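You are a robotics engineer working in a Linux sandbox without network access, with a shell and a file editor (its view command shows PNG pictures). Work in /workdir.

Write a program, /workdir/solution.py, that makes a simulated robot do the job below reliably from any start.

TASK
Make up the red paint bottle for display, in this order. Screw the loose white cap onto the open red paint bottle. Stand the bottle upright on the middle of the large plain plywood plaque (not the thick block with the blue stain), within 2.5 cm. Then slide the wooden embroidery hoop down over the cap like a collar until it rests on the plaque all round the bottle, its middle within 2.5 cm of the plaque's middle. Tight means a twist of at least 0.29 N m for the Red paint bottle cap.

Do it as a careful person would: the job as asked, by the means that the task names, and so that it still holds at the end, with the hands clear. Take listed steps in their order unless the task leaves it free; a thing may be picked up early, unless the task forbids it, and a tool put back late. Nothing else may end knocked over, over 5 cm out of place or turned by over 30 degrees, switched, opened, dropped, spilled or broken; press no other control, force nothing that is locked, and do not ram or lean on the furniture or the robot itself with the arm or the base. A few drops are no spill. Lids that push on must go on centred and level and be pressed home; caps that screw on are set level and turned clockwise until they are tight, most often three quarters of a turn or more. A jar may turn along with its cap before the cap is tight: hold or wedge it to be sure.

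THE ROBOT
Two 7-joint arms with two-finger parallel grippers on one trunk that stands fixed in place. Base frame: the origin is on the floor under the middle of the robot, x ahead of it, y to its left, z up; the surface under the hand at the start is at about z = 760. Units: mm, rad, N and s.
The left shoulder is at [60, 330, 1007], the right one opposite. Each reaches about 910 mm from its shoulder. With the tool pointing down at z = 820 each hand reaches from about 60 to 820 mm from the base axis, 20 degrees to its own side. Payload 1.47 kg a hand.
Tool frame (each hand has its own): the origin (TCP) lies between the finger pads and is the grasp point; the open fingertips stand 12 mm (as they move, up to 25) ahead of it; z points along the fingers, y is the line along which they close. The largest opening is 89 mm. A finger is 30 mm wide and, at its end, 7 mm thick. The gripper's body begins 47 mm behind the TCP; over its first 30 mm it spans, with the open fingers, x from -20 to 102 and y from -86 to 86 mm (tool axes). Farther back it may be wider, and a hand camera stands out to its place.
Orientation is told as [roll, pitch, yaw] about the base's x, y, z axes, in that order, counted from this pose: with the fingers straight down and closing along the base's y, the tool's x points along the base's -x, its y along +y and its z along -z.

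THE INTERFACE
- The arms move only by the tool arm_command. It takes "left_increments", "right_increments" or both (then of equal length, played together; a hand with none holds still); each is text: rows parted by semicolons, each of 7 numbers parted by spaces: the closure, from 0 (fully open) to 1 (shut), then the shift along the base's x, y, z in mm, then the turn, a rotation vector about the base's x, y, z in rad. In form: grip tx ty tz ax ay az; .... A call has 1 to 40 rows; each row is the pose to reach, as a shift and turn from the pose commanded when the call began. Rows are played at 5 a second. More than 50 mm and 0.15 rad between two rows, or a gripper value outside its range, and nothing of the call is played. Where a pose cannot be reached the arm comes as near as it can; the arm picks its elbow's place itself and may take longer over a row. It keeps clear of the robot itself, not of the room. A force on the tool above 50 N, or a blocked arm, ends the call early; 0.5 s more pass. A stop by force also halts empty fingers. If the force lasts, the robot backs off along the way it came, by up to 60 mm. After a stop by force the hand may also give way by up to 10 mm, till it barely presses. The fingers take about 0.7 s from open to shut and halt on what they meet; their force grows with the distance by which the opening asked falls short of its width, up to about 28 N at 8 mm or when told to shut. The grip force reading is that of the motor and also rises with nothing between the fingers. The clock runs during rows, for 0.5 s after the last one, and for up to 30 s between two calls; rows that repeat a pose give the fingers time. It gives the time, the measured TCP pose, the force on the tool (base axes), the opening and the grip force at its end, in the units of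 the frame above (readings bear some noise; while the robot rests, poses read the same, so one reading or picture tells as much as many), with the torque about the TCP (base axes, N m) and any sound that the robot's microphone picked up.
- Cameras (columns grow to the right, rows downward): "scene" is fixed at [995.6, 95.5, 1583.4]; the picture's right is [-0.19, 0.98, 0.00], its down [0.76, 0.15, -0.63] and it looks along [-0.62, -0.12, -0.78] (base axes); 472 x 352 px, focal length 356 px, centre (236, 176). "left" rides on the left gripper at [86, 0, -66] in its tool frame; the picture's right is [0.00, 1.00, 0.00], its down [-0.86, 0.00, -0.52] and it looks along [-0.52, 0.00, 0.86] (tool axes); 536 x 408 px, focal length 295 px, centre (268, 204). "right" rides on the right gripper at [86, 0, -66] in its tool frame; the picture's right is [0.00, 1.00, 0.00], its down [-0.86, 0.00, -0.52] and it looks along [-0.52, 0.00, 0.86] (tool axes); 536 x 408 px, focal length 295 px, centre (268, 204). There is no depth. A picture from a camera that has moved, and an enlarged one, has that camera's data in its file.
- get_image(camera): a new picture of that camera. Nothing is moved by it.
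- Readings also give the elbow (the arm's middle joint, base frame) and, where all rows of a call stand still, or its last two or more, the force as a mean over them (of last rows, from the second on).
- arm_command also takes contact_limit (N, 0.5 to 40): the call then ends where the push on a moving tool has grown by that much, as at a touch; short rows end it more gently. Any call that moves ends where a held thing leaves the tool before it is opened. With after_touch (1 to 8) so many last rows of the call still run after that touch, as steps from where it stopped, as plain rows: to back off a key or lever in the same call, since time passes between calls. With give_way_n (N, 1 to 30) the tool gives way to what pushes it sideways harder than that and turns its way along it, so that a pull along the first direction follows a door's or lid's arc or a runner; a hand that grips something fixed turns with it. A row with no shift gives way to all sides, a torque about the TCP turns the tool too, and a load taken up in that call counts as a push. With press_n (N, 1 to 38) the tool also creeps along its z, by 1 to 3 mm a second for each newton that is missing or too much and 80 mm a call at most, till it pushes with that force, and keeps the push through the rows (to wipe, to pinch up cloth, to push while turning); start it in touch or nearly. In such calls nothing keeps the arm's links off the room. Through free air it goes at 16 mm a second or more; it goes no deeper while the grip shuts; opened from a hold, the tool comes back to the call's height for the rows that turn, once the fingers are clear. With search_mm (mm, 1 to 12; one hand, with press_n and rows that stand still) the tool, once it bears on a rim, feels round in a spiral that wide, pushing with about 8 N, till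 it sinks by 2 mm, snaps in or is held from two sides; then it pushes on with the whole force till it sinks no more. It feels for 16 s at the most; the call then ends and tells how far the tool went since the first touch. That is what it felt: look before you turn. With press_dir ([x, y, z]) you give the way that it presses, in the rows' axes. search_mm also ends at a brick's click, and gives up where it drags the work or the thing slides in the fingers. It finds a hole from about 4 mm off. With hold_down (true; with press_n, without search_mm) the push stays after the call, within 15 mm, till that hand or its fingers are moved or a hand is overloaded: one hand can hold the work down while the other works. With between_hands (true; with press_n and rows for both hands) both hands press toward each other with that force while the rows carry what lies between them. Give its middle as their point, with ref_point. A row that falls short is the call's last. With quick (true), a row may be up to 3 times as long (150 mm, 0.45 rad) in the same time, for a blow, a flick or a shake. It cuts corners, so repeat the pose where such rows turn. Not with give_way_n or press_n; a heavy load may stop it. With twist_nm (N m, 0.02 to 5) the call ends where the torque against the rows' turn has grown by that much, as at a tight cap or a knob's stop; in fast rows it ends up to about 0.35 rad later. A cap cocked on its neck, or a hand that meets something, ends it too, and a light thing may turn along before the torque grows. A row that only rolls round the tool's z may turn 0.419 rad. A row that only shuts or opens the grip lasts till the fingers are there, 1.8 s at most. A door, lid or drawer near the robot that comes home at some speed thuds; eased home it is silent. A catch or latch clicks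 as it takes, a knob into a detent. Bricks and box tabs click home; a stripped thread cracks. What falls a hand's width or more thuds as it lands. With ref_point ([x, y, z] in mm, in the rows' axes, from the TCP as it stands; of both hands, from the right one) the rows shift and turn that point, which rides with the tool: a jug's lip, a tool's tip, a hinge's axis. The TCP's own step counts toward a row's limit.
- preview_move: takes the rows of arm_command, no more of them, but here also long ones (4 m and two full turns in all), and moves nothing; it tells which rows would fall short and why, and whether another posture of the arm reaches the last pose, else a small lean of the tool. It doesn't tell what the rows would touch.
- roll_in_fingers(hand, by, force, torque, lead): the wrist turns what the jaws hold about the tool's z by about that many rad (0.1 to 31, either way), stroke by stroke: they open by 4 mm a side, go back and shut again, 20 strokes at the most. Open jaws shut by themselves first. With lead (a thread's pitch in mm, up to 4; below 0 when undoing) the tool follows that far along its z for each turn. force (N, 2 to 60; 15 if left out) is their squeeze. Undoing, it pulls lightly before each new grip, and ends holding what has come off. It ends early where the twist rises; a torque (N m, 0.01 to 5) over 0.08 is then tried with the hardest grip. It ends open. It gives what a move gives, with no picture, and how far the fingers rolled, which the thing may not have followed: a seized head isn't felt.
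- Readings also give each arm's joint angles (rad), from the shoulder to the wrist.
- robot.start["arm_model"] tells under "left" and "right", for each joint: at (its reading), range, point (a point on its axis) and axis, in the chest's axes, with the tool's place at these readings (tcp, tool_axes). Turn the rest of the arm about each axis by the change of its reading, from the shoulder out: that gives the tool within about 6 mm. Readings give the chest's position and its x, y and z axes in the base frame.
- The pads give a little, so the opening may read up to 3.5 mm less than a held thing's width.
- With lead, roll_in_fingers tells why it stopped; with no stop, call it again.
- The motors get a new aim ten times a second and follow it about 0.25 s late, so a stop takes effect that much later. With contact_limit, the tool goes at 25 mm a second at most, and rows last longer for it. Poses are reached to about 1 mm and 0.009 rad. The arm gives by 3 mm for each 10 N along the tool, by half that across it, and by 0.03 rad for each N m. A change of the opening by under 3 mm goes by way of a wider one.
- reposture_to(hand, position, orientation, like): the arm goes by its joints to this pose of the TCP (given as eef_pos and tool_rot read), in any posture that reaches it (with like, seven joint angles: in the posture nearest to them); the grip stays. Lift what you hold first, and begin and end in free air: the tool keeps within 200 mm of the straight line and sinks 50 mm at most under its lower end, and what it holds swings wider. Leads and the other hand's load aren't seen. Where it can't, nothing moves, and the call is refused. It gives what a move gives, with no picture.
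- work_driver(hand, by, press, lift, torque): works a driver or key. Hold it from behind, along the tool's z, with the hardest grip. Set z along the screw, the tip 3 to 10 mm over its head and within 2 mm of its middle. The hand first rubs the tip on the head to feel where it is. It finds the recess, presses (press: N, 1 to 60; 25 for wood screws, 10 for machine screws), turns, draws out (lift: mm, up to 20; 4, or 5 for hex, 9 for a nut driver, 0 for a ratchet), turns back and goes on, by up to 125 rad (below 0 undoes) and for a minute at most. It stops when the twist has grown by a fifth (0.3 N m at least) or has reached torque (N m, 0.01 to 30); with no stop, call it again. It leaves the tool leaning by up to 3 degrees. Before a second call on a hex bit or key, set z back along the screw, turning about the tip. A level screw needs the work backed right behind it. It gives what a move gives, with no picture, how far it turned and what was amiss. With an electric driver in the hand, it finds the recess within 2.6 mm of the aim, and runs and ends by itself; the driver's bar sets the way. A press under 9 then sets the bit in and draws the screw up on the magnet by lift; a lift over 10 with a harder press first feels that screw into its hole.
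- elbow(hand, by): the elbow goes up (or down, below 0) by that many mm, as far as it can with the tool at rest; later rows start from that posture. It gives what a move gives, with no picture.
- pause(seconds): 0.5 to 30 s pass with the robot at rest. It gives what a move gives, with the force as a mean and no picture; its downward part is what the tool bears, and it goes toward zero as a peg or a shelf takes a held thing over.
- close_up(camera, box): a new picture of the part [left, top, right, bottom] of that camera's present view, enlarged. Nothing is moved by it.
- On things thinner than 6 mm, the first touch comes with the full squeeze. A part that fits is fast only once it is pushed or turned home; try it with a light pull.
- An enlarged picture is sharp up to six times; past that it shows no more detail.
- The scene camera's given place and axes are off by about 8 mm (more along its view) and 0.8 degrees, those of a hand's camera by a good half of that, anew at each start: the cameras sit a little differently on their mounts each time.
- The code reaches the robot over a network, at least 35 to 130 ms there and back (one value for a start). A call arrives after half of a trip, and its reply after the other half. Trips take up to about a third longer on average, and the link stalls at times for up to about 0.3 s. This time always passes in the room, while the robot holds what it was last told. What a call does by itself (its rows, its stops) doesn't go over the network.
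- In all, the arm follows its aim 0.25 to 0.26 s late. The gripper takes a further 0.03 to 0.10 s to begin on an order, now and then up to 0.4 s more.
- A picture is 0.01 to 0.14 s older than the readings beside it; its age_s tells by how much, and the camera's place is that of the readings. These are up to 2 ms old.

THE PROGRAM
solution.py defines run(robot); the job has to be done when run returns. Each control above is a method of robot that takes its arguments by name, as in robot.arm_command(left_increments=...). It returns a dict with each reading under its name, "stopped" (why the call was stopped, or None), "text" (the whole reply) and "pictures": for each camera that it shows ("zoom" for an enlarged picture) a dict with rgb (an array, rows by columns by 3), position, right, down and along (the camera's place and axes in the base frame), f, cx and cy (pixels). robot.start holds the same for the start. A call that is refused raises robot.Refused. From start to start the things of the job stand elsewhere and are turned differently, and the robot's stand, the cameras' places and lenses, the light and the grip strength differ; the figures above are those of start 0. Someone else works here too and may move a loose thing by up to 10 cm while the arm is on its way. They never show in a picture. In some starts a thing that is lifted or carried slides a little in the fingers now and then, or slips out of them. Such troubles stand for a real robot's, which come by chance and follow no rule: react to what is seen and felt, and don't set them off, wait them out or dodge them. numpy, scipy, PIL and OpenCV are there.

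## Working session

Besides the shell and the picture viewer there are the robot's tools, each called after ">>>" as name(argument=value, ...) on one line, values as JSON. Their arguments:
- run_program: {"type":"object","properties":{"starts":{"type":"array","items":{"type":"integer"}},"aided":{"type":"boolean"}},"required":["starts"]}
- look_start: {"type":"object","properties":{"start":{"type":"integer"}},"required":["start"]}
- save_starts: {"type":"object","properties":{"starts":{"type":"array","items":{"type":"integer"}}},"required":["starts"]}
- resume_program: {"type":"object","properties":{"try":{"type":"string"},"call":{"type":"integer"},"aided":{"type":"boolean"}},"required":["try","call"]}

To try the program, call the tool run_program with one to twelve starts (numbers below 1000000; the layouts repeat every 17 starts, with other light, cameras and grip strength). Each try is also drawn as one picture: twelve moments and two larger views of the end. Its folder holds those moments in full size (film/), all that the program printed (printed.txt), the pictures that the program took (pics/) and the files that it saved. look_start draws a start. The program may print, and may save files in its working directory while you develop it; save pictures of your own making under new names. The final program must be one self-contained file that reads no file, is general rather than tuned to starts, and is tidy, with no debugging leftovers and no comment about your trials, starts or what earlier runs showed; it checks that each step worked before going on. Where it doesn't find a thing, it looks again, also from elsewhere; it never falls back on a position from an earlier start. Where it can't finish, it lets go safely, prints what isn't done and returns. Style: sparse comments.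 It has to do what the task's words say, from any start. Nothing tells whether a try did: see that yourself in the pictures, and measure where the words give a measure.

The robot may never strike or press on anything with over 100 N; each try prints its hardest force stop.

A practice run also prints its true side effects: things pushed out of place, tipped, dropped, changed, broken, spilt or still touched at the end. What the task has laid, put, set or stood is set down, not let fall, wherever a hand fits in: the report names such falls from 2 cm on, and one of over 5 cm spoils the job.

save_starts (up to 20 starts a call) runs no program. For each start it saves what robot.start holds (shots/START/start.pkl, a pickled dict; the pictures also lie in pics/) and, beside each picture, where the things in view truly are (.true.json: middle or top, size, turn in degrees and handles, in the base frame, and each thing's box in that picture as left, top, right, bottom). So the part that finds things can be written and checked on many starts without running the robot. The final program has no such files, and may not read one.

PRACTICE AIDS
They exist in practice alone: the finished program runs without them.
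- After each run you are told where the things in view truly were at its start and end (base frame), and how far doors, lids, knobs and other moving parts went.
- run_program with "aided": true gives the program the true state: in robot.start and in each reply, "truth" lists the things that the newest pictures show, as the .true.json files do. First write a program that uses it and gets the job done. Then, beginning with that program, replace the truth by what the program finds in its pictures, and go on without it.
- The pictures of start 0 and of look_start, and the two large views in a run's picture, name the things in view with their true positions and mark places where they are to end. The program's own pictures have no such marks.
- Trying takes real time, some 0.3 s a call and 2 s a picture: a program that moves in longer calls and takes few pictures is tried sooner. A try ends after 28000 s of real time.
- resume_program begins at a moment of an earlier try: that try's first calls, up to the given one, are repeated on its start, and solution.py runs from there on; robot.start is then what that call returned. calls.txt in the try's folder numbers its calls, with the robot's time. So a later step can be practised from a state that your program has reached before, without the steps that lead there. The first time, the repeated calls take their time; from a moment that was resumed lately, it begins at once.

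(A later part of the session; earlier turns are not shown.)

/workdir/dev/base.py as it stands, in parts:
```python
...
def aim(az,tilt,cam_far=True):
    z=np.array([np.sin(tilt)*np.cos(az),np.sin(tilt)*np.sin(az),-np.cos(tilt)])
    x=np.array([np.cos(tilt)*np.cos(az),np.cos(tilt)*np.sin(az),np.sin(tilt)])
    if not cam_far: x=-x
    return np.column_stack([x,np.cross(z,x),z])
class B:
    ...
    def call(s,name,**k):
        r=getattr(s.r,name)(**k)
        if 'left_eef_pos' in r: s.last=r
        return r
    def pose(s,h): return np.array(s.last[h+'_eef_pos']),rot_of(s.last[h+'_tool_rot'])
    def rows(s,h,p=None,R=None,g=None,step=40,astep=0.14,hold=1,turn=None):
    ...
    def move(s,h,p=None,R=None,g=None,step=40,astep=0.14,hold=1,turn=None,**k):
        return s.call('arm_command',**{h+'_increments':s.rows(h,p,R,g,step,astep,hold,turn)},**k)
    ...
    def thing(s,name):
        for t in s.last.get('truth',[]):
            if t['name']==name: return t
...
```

>>> resume_program(try="runs/003_start0", call=35, aided=true)

```text
start 0: the program ran to its end; ended at 125 s after 38 calls; force stops 0; side effects: paint bottle is still touched; paint bottle/cap is still touched; picture: runs/004_start0/film.png
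truly, at the start (base frame, mm): red paint bottle middle [388.0, -155.0, 803.0], turned -30.0 degrees; plywood plaque middle [731.0, -62.0, 764.0], turned 101.0 degrees; embroidery hoop middle [457.0, 159.0, 765.0], turned 80.0 degrees; Red paint bottle cap middle [520.0, -150.0, 767.0], turned -90.0 degrees; cream mount board middle [650.0, -250.0, 761.0], turned -81.0 degrees; rubber stamp middle [640.0, -385.0, 774.0], turned -104.0 degrees
truly, at the end (base frame, mm): red paint bottle middle [390.0, -155.0, 803.0], turned -31.0 degrees; plywood plaque middle [731.0, -62.0, 764.0], turned 101.0 degrees; embroidery hoop middle [457.0, 159.0, 765.0], turned 80.0 degrees; Red paint bottle cap middle [390.0, -155.0, 842.0], turned 93.0 degrees; cream mount board middle [650.0, -250.0, 761.0], turned -81.0 degrees; rubber stamp middle [640.0, -385.0, 774.0], turned -104.0 degrees; grey mount board middle [745.0, -250.0, 761.0], turned -97.0 degrees; ink pad middle [770.0, -385.0, 768.0], turned -90.0 degrees; plywood tag middle [650.0, -510.0, 762.0], turned -109.0 degrees
0], 155.0, 1)[]
shut right t 114.0 p [390.2, -158.9, 854.4] rot [0.0, -0.004, 2.176] w 28.4 gf 27.8 F [1.7, 0.2, 0.7] T [0.01, -0.08, -0.03] q [0.569, -0.147, -0.094, 2.557, -0.016, 0.731, 1.452] stop None
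turn right t 116.6 p [388.0, -159.4, 854.0] rot [-0.003, -0.004, 1.368] w 28.4 gf 27.7 F [0.0, 0.2, 1.8] T [-0.01, -0.04, -0.23] q [0.487, -0.154, -0.009, 2.567, -0.002, 0.724, 2.255] stop stopped in row 10 (right hand): the torque grew by the amount asked; the commanded pose is now the measured one
   L [-0.01, 0.0, 0.26] [-0.1, -0.5, -0.5]
     ([389.0, -155.0, 803.0], -30.0, 1)     ([389.0, -155.0, 843.0], 108.0, 1)[]
turn right t 118.0 p [388.5, -158.9, 854.0] rot [-0.003, -0.004, 1.328] w 28.4 gf 27.6 F [-0.8, 0.6, -0.2] T [0.0, -0.01, 0.28] q [0.483, -0.152, -0.003, 2.566, 0.0, 0.724, 2.295] stop None
   L [0.02, 0.03, -0.28] [2.2, 0.3, 0.0]
     ([389.0, -155.0, 803.0], -30.0, 1)     ([390.0, -154.0, 843.0], 106.0, 1)[]
turn right t 119.4 p [388.1, -158.9, 854.0] rot [-0.002, -0.004, 1.279] w 28.4 gf 27.5 F [-2.1, 0.6, -0.6] T [0.06, -0.01, 0.31] q [0.478, -0.152, 0.002, 2.566, 0.0, 0.724, 2.342] stop None
   L [0.04, 0.06, -0.32] [1.6, 0.0, -0.1]
     ([389.0, -155.0, 803.0], -30.0, 1)     ([390.0, -154.0, 843.0], 103.0, 1)[]
turn right t 120.8 p [387.8, -158.9, 854.0] rot [-0.002, -0.002, 1.232] w 28.4 gf 27.9 F [-1.4, 0.5, 0.3] T [-0.03, -0.03, 0.36] q [0.475, -0.154, 0.007, 2.567, 0.002, 0.724, 2.389] stop None
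   L [0.04, 0.05, -0.37] [1.3, 1.3, 0.7]
     ([389.0, -155.0, 803.0], -31.0, 1)     ([389.0, -154.0, 843.0], 101.0, 1)[]
turn right t 122.3 p [388.1, -158.9, 854.0] rot [-0.002, -0.002, 1.187] w 28.4 gf 28.0 F [-2.4, 0.7, -0.6] T [0.02, 0.0, 0.42] q [0.469, -0.152, 0.012, 2.564, 0.002, 0.726, 2.435] stop None
   L [0.02, 0.12, -0.37] [2.9, 0.0, -0.6]
     ([390.0, -155.0, 803.0], -31.0, 1)     ([390.0, -154.0, 842.0], 98.0, 1)[]
turn right t 123.7 p [387.9, -158.5, 854.1] rot [-0.002, 0.0, 1.133] w 28.4 gf 28.5 F [-2.6, -0.4, 0.4] T [0.0, -0.01, 0.49] q [0.464, -0.152, 0.019, 2.564, 0.003, 0.728, 2.489] stop None
   L [0.01, 0.11, -0.44] [2.4, -0.4, 0.1]
     ([390.0, -155.0, 803.0], -31.0, 1)     ([390.0, -154.0, 842.0], 95.0, 1)[]
turn right t 125.1 p [387.8, -158.8, 854.1] rot [0.0, 0.0, 1.091] w 28.4 gf 27.3 F [-3.8, 1.5, -0.2] T [0.04, -0.05, 0.55] q [0.459, -0.152, 0.023, 2.564, 0.005, 0.728, 2.529] stop None
   L [0.03, 0.16, -0.47] [3.3, -0.4, 0.6]
     ([390.0, -155.0, 803.0], -31.0, 1)     ([390.0, -155.0, 842.0], 93.0, 1)[]
```

```bash
cd /workdir; grep -v -E '^(left_|right_|chest|time_s)' runs/004_start0/printed.txt | cut -c1-260 | sed -e 's/ q \[[^]]*\]//' | head -64
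```

```text
 right t 38.6 p [388.1, -154.7, 867.4] rot [0.0, -0.003, 1.573] w 28.5 gf 27.9 F [-0.1, 0.0, 0.6] T [-0.13, -0.05, -0.02] stop stopped in row 8 (right hand): the force on the tool changed by as much as was 
     ([388.0, -155.0, 803.0], -30.0, 1)     ([388.0, -154.0, 847.0], -90.0, 1)[('arm_model', {'left': {'at': [0.69604, -0.22131, -0.02374, 1.99439, -0.00524, 1.36851, -2.4679], 'range': [[-3.05433, 3.05433], [-2.02458, 2.05949], [-3.05433, 3.05433], [-0.05236,
right joints allow a turn about the tool's z of: [0.873, -5.934]
the right tool went since the first touch: [0.9, -2.1, -0.1]
     ([390.0, -156.0, 803.0], -29.0, 1)     ([390.0, -155.0, 847.0], -89.0, 1)[('the right tool went since the first touch', [0.9, -2.1, -0.1])]
 right t 57.7 p [391.7, -159.2, 867.2] rot [-0.002, -0.009, 2.152] w 28.5 gf 28.1 F [0.8, -0.9, 5.0] T [0.04, 0.02, -0.62] stop None
     ([388.0, -155.0, 803.0], -28.0, 1)     ([388.0, -154.0, 847.0], -85.0, 1)[]
turn right t 60.9 p [388.2, -158.8, 866.6] rot [0.0, -0.004, 0.977] w 28.5 gf 27.9 F [-4.0, 0.4, 4.8] T [0.0, -0.13, 0.04] stop None
   L [0.06, 0.37, -0.02] [4.8, -0.2, -0.5]
     ([391.0, -154.0, 803.0], -29.0, 1)     ([391.0, -154.0, 846.0], -152.0, 1)[]
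open right t 63.0 p [387.4, -158.7, 866.6] rot [-0.003, -0.003, 0.976] w 37.4 gf 0.0 F [-0.3, 0.1, -0.6] T [-0.01, -0.01, 0.03] stop None
back right t 64.4 p [389.1, -159.0, 865.1] rot [0.002, 0.002, 2.176] w 37.4 gf 0.1 F [0.5, 0.5, -0.4] T [0.01, 0.01, 0.01] stop None
     ([388.0, -155.0, 803.0], -30.0, 1)     ([388.0, -154.0, 846.0], -152.0, 1)[]
shut right t 65.7 p [389.9, -158.7, 865.2] rot [-0.002, 0.002, 2.174] w 29.0 gf 28.1 F [2.1, 1.6, 0.0] T [0.03, -0.07, -0.02] stop None
turn right t 68.9 p [387.8, -158.2, 864.5] rot [-0.002, 0.0, 0.979] w 29.0 gf 28.2 F [-5.1, 0.1, 6.4] T [-0.03, -0.02, 0.04] stop None
   L [0.21, 0.32, 0.04] [5.4, -0.8, -0.2]
     ([390.0, -155.0, 803.0], -29.0, 1)     ([391.0, -154.0, 846.0], 139.0, 1)[]
open right t 70.9 p [387.2, -158.2, 864.8] rot [-0.005, 0.002, 0.979] w 37.2 gf 0.1 F [-0.7, -0.2, -0.3] T [0.02, 0.01, -0.02] stop None
back right t 72.3 p [389.7, -159.4, 863.4] rot [0.004, 0.002, 2.175] w 37.2 gf 0.0 F [0.9, 0.0, 0.6] T [-0.02, 0.02, -0.04] stop None
     ([388.0, -155.0, 803.0], -30.0, 1)     ([388.0, -154.0, 846.0], 139.0, 1)[]
shut right t 73.6 p [390.1, -159.0, 863.6] rot [0.0, 0.002, 2.178] w 28.9 gf 27.9 F [2.1, 1.4, 0.7] T [0.01, -0.01, 0.01] stop None
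turn right t 76.8 p [388.1, -158.3, 863.1] rot [0.0, 0.002, 0.986] w 28.9 gf 27.9 F [-4.6, 2.1, 4.6] T [-0.01, -0.07, 0.02] stop None
   L [0.17, 0.27, 0.02] [3.9, -1.1, -0.6]
     ([390.0, -155.0, 803.0], -29.0, 1)     ([391.0, -154.0, 845.0], 71.0, 1)[]
open right t 79.4 p [385.9, -158.7, 863.2] rot [-0.003, 0.003, 0.986] w 36.9 gf 0.1 F [0.4, 0.1, -0.2] T [0.0, -0.03, 0.0] stop None
back right t 80.8 p [389.2, -159.4, 861.4] rot [0.002, -0.003, 2.175] w 36.9 gf 0.0 F [0.2, 0.3, 0.1] T [-0.02, -0.01, -0.03] stop None
     ([388.0, -155.0, 803.0], -30.0, 1)     ([388.0, -154.0, 845.0], 70.0, 1)[]
shut right t 82.1 p [389.7, -159.3, 861.9] rot [-0.002, -0.003, 2.177] w 28.4 gf 27.9 F [2.0, 1.0, 0.5] T [0.02, -0.01, -0.04] stop None
turn right t 85.3 p [387.6, -158.4, 860.9] rot [-0.002, -0.005, 0.979] w 28.4 gf 27.6 F [-4.1, 0.2, 3.6] T [-0.08, -0.07, 0.05] stop None
   L [0.19, 0.21, 0.02] [3.7, -0.7, 0.7]
     ([390.0, -155.0, 803.0], -29.0, 1)     ([391.0, -154.0, 845.0], 2.0, 1)[]
open right t 87.4 p [386.8, -158.6, 861.3] rot [-0.007, -0.002, 0.979] w 37.6 gf 0.0 F [1.0, 0.2, 0.8] T [0.02, 0.02, -0.02] stop None
back right t 88.8 p [389.4, -159.1, 859.6] rot [0.005, -0.003, 2.18] w 37.6 gf 0.0 F [0.5, 0.6, -0.4] T [0.0, 0.0, -0.02] stop None
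     ([388.0, -155.0, 803.0], -30.0, 1)     ([388.0, -154.0, 845.0], 2.0, 1)[]
shut right t 90.2 p [389.9, -158.8, 859.8] rot [0.003, -0.003, 2.178] w 28.7 gf 27.6 F [0.9, 0.8, 0.0] T [0.05, -0.04, -0.02] stop None
turn right t 93.5 p [387.9, -158.2, 859.1] rot [0.0, -0.002, 0.981] w 28.7 gf 27.5 F [-5.0, 1.1, 6.1] T [-0.01, -0.03, 0.02] stop None
   L [0.17, 0.26, 0.0] [3.9, -0.9, 0.5]
     ([390.0, -155.0, 803.0], -29.0, 1)     ([390.0, -154.0, 844.0], -67.0, 1)[]
open right t 95.5 p [387.1, -158.1, 859.1] rot [-0.002, -0.002, 0.981] w 37.5 gf 0.0 F [0.1, -0.3, 0.3] T [0.01, -0.04, 0.0] stop None
back right t 97.0 p [389.8, -159.6, 857.8] rot [-0.002, -0.002, 2.178] w 37.5 gf 0.0 F [-0.2, -0.3, 0.3] T [0.0, -0.02, 0.01] stop None
     ([388.0, -155.0, 803.0], -30.0, 1)     ([388.0, -154.0, 844.0], -67.0, 1)[]
shut right t 98.2 p [390.3, -159.4, 858.0] rot [-0.004, -0.002, 2.176] w 29.3 gf 27.8 F [2.1, 0.8, 0.2] T [0.01, -0.09, 0.01] stop None
turn right t 101.4 p [387.8, -158.7, 857.4] rot [-0.004, 0.0, 0.984] w 29.3 gf 28.3 F [-4.8, 0.6, 6.6] T [-0.03, -0.02, 0.05] stop None
   L [0.17, 0.29, 0.04] [3.8, -0.4, 0.0]
     ([390.0, -155.0, 803.0], -29.0, 1)     ([391.0, -154.0, 843.0], -136.0, 1)[]
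open right t 103.4 p [386.3, -159.1, 857.6] rot [-0.007, 0.0, 0.985] w 37.5 gf 0.1 F [-0.1, 0.1, -1.1] T [-0.04, -0.01, 0.0] stop None
back right t 104.9 p [389.7, -159.4, 855.9] rot [0.006, -0.002, 2.178] w 37.5 gf 0.1 F [0.0, -0.2, 0.0] T [0.0, -0.01, 0.02] stop None
     ([388.0, -155.0, 803.0], -30.0, 1)     ([388.0, -154.0, 844.0], -136.0, 1)[]
shut right t 106.1 p [390.2, -159.1, 856.1] rot [0.002, -0.002, 2.176] w 28.5 gf 28.4 F [1.4, 1.6, 0.6] T [-0.02, -0.07, -0.03] stop None
turn right t 109.3 p [387.8, -158.3, 855.6] rot [0.0, 0.003, 0.979] w 28.5 gf 28.1 F [-4.8, 0.8, 4.2] T [0.02, -0.06, 0.03] stop None
   L [0.15, 0.27, 0.03] [4.7, -0.6, 0.8]
     ([390.0, -155.0, 803.0], -30.0, 1)     ([390.0, -154.0, 843.0], 155.0, 1)[]
open right t 111.4 p [386.7, -158.3, 855.7] rot [-0.003, 0.004, 0.977] w 37.1 gf 0.0 F [0.2, -0.4, -0.6] T [-0.02, -0.03, 0.04] stop None
back right t 112.8 p [389.2, -159.4, 854.4] rot [0.002, -0.004, 2.178] w 37.1 gf 0.1 F [-0.1, 0.2, 0.0] T [0.0, 0.0, -0.01] stop None
     ([388.0, -155.0, 803.0], -30.0, 1)     ([388.0, -154.0, 843.0], 155.0, 1)[]
shut right t 114.0 p [390.2, -158.9, 854.4] rot [0.0, -0.004, 2.176] w 28.4 gf 27.8 F [1.7, 0.2, 0.7] T [0.01, -0.08, -0.03] stop None
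turn right t 116.6 p [388.0, -159.4, 854.0] rot [-0.003, -0.004, 1.368] w 28.4 gf 27.7 F [0.0, 0.2, 1.8] T [-0.01, -0.04, -0.23] stop stopped in row 10 (right hand): the torque grew by the amount asked; th
   L [-0.01, 0.0, 0.26] [-0.1, -0.5, -0.5]
     ([389.0, -155.0, 803.0], -30.0, 1)     ([389.0, -155.0, 843.0], 108.0, 1)[]
turn right t 118.0 p [388.5, -158.9, 854.0] rot [-0.003, -0.004, 1.328] w 28.4 gf 27.6 F [-0.8, 0.6, -0.2] T [0.0, -0.01, 0.28] stop None
   L [0.02, 0.03, -0.28] [2.2, 0.3, 0.0]
     ([389.0, -155.0, 803.0], -30.0, 1)     ([390.0, -154.0, 843.0], 106.0, 1)[]
turn right t 119.4 p [388.1, -158.9, 854.0] rot [-0.002, -0.004, 1.279] w 28.4 gf 27.5 F [-2.1, 0.6, -0.6] T [0.06, -0.01, 0.31] stop None
   L [0.04, 0.06, -0.32] [1.6, 0.0, -0.1]
```

```bash
cd /workdir
cat dev/base.py > solution.py; cat >> solution.py <<'E'
def run(robot):
    b=B(robot); D=np.radians
    def tr():
        s=''
        for n in('red paint bottle','Red paint bottle cap'):
            t=b.thing(n); s+=str(t and (t['centre'],t['yaw'],t['tilt']))
        return s
    def sh(tag):
        r=b.last; print(tag,r['time_s'],r['right_eef_pos'],r['right_tool_rot'],r['right_ft_force'],r['right_ft_torque'],tr(),(r['stopped'] or '')[:60],r.get('the right tool went since the first touch',''))
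    R=aim(D(-90),0)
    c=np.array([388.2,-156.0,0])
    for off in [(2.5,0),(0,2.5),(-1.5,-1.5),(0,0),(1,0),(0,-4)]:
        print('OFF',off)
        T=c+[*off,877]
        for k in range(5):
            b.move('right',T,R); sh(' pos')
            if np.linalg.norm((b.pose('right')[0]-T)[:2])<0.4: break
        p=b.pose('right')[0]
        b.move('right',p-[0,0,14],step=2,contact_limit=3); sh(' touch')
        if b.pose('right')[0][2]>870:
            r=b.call('arm_command',right_increments='1 0 0 0 0 0 0;1 0 0 0 0 0 0',press_n=5,search_mm=4); sh(' search')
        p=b.pose('right')[0]
        b.move('right',p+[0,0,14],step=2,contact_limit=4); sh(' pull')
        if b.last['stopped']: break
E
```

```text
(no output)
```

>>> resume_program(try="runs/003_start0", call=30, aided=true)

```text
start 0: the program ran to its end; ended at 47 s after 8 calls; force stops 0; side effects: paint bottle is still touched; paint bottle/cap is still touched; picture: runs/005_start0/film.png
truly, at the start (base frame, mm): red paint bottle middle [388.0, -155.0, 803.0], turned -30.0 degrees; plywood plaque middle [731.0, -62.0, 764.0], turned 101.0 degrees; embroidery hoop middle [457.0, 159.0, 765.0], turned 80.0 degrees; Red paint bottle cap middle [520.0, -150.0, 767.0], turned -90.0 degrees; cream mount board middle [650.0, -250.0, 761.0], turned -81.0 degrees; rubber stamp middle [640.0, -385.0, 774.0], turned -104.0 degrees
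truly, at the end (base frame, mm): red paint bottle middle [389.0, -155.0, 805.0], turned -30.0 degrees; plywood plaque middle [731.0, -62.0, 764.0], turned 101.0 degrees; embroidery hoop middle [457.0, 159.0, 765.0], turned 80.0 degrees; Red paint bottle cap middle [389.0, -154.0, 848.0], turned -90.0 degrees; cream mount board middle [650.0, -250.0, 761.0], turned -81.0 degrees; rubber stamp middle [640.0, -385.0, 774.0], turned -104.0 degrees; grey mount board middle [745.0, -250.0, 761.0], turned -97.0 degrees; ink pad middle [770.0, -385.0, 768.0], turned -90.0 degrees
OFF (2.5, 0)
 pos 36.4 [390.4, -155.2, 877.9] [0.0, 0.003, 1.573] [-0.9, 0.6, -0.8] [-0.01, 0.0, 0.02] ([388.0, -155.0, 803.0], -30.0, 0)([391.0, -155.0, 857.0], -90.0, 0)  
 pos 37.4 [391.7, -156.1, 876.9] [0.0, 0.003, 1.573] [0.2, -0.3, -0.4] [-0.03, 0.0, 0.0] ([388.0, -155.0, 803.0], -30.0, 0)([392.0, -155.0, 856.0], -90.0, 0)  
 pos 38.4 [389.9, -156.0, 877.1] [0.002, -0.005, 1.573] [0.4, 0.2, -0.6] [0.0, 0.0, -0.02] ([388.0, -155.0, 803.0], -30.0, 0)([390.0, -155.0, 857.0], -90.0, 1)  
 pos 39.5 [391.0, -155.6, 877.2] [0.0, 0.003, 1.564] [0.3, 0.9, -0.3] [-0.01, -0.02, 0.0] ([388.0, -155.0, 803.0], -30.0, 0)([391.0, -155.0, 856.0], -90.0, 0)  
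 pos 40.5 [389.9, -155.8, 877.1] [0.001, -0.005, 1.572] [-0.3, 0.5, 0.1] [0.04, 0.01, 0.02] ([388.0, -155.0, 803.0], -30.0, 0)([390.0, -155.0, 857.0], -90.0, 1)  
 touch 41.9 [390.5, -156.4, 873.4] [0.001, -0.005, 1.572] [-0.1, 1.1, 1.2] [0.01, 0.05, 0.01] ([388.0, -155.0, 803.0], -30.0, 0)([391.0, -156.0, 853.0], -90.0, 0) stopped in row 4 (right hand): the force on the tool changed 
 search 46.0 [388.9, -154.6, 867.5] [0.002, 0.005, 1.574] [-0.9, -0.5, -0.2] [-0.02, 0.08, 0.02] ([389.0, -154.0, 803.0], -30.0, 1)([389.0, -154.0, 847.0], -90.0, 1) stopped in row 2 (right hand): it sank and bears again, or i [-2.0, 1.6, -5.8]
 pull 47.3 [388.7, -154.8, 868.9] [0.0, 0.005, 1.573] [0.9, 0.0, -0.6] [-0.03, 0.02, 0.0] ([389.0, -155.0, 805.0], -30.0, 1)([389.0, -154.0, 848.0], -90.0, 1) stopped in row 3 (right hand): the force on the tool changed
```

```bash
cd /workdir; cat runs/005_start0/printed.txt | cut -c1-280
```

```text
OFF (2.5, 0)
 pos 36.4 [390.4, -155.2, 877.9] [0.0, 0.003, 1.573] [-0.9, 0.6, -0.8] [-0.01, 0.0, 0.02] ([388.0, -155.0, 803.0], -30.0, 0)([391.0, -155.0, 857.0], -90.0, 0)  
 pos 37.4 [391.7, -156.1, 876.9] [0.0, 0.003, 1.573] [0.2, -0.3, -0.4] [-0.03, 0.0, 0.0] ([388.0, -155.0, 803.0], -30.0, 0)([392.0, -155.0, 856.0], -90.0, 0)  
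 pos 38.4 [389.9, -156.0, 877.1] [0.002, -0.005, 1.573] [0.4, 0.2, -0.6] [0.0, 0.0, -0.02] ([388.0, -155.0, 803.0], -30.0, 0)([390.0, -155.0, 857.0], -90.0, 1)  
 pos 39.5 [391.0, -155.6, 877.2] [0.0, 0.003, 1.564] [0.3, 0.9, -0.3] [-0.01, -0.02, 0.0] ([388.0, -155.0, 803.0], -30.0, 0)([391.0, -155.0, 856.0], -90.0, 0)  
 pos 40.5 [389.9, -155.8, 877.1] [0.001, -0.005, 1.572] [-0.3, 0.5, 0.1] [0.04, 0.01, 0.02] ([388.0, -155.0, 803.0], -30.0, 0)([390.0, -155.0, 857.0], -90.0, 1)  
 touch 41.9 [390.5, -156.4, 873.4] [0.001, -0.005, 1.572] [-0.1, 1.1, 1.2] [0.01, 0.05, 0.01] ([388.0, -155.0, 803.0], -30.0, 0)([391.0, -156.0, 853.0], -90.0, 0) stopped in row 4 (right hand): the force on the tool changed 
 search 46.0 [388.9, -154.6, 867.5] [0.002, 0.005, 1.574] [-0.9, -0.5, -0.2] [-0.02, 0.08, 0.02] ([389.0, -154.0, 803.0], -30.0, 1)([389.0, -154.0, 847.0], -90.0, 1) stopped in row 2 (right hand): it sank and bears again, or i [-2.0, 1.6, -5.8]
 pull 47.3 [388.7, -154.8, 868.9] [0.0, 0.005, 1.573] [0.9, 0.0, -0.6] [-0.03, 0.02, 0.0] ([389.0, -155.0, 805.0], -30.0, 1)([389.0, -154.0, 848.0], -90.0, 1) stopped in row 3 (right hand): the force on the tool changed 
```

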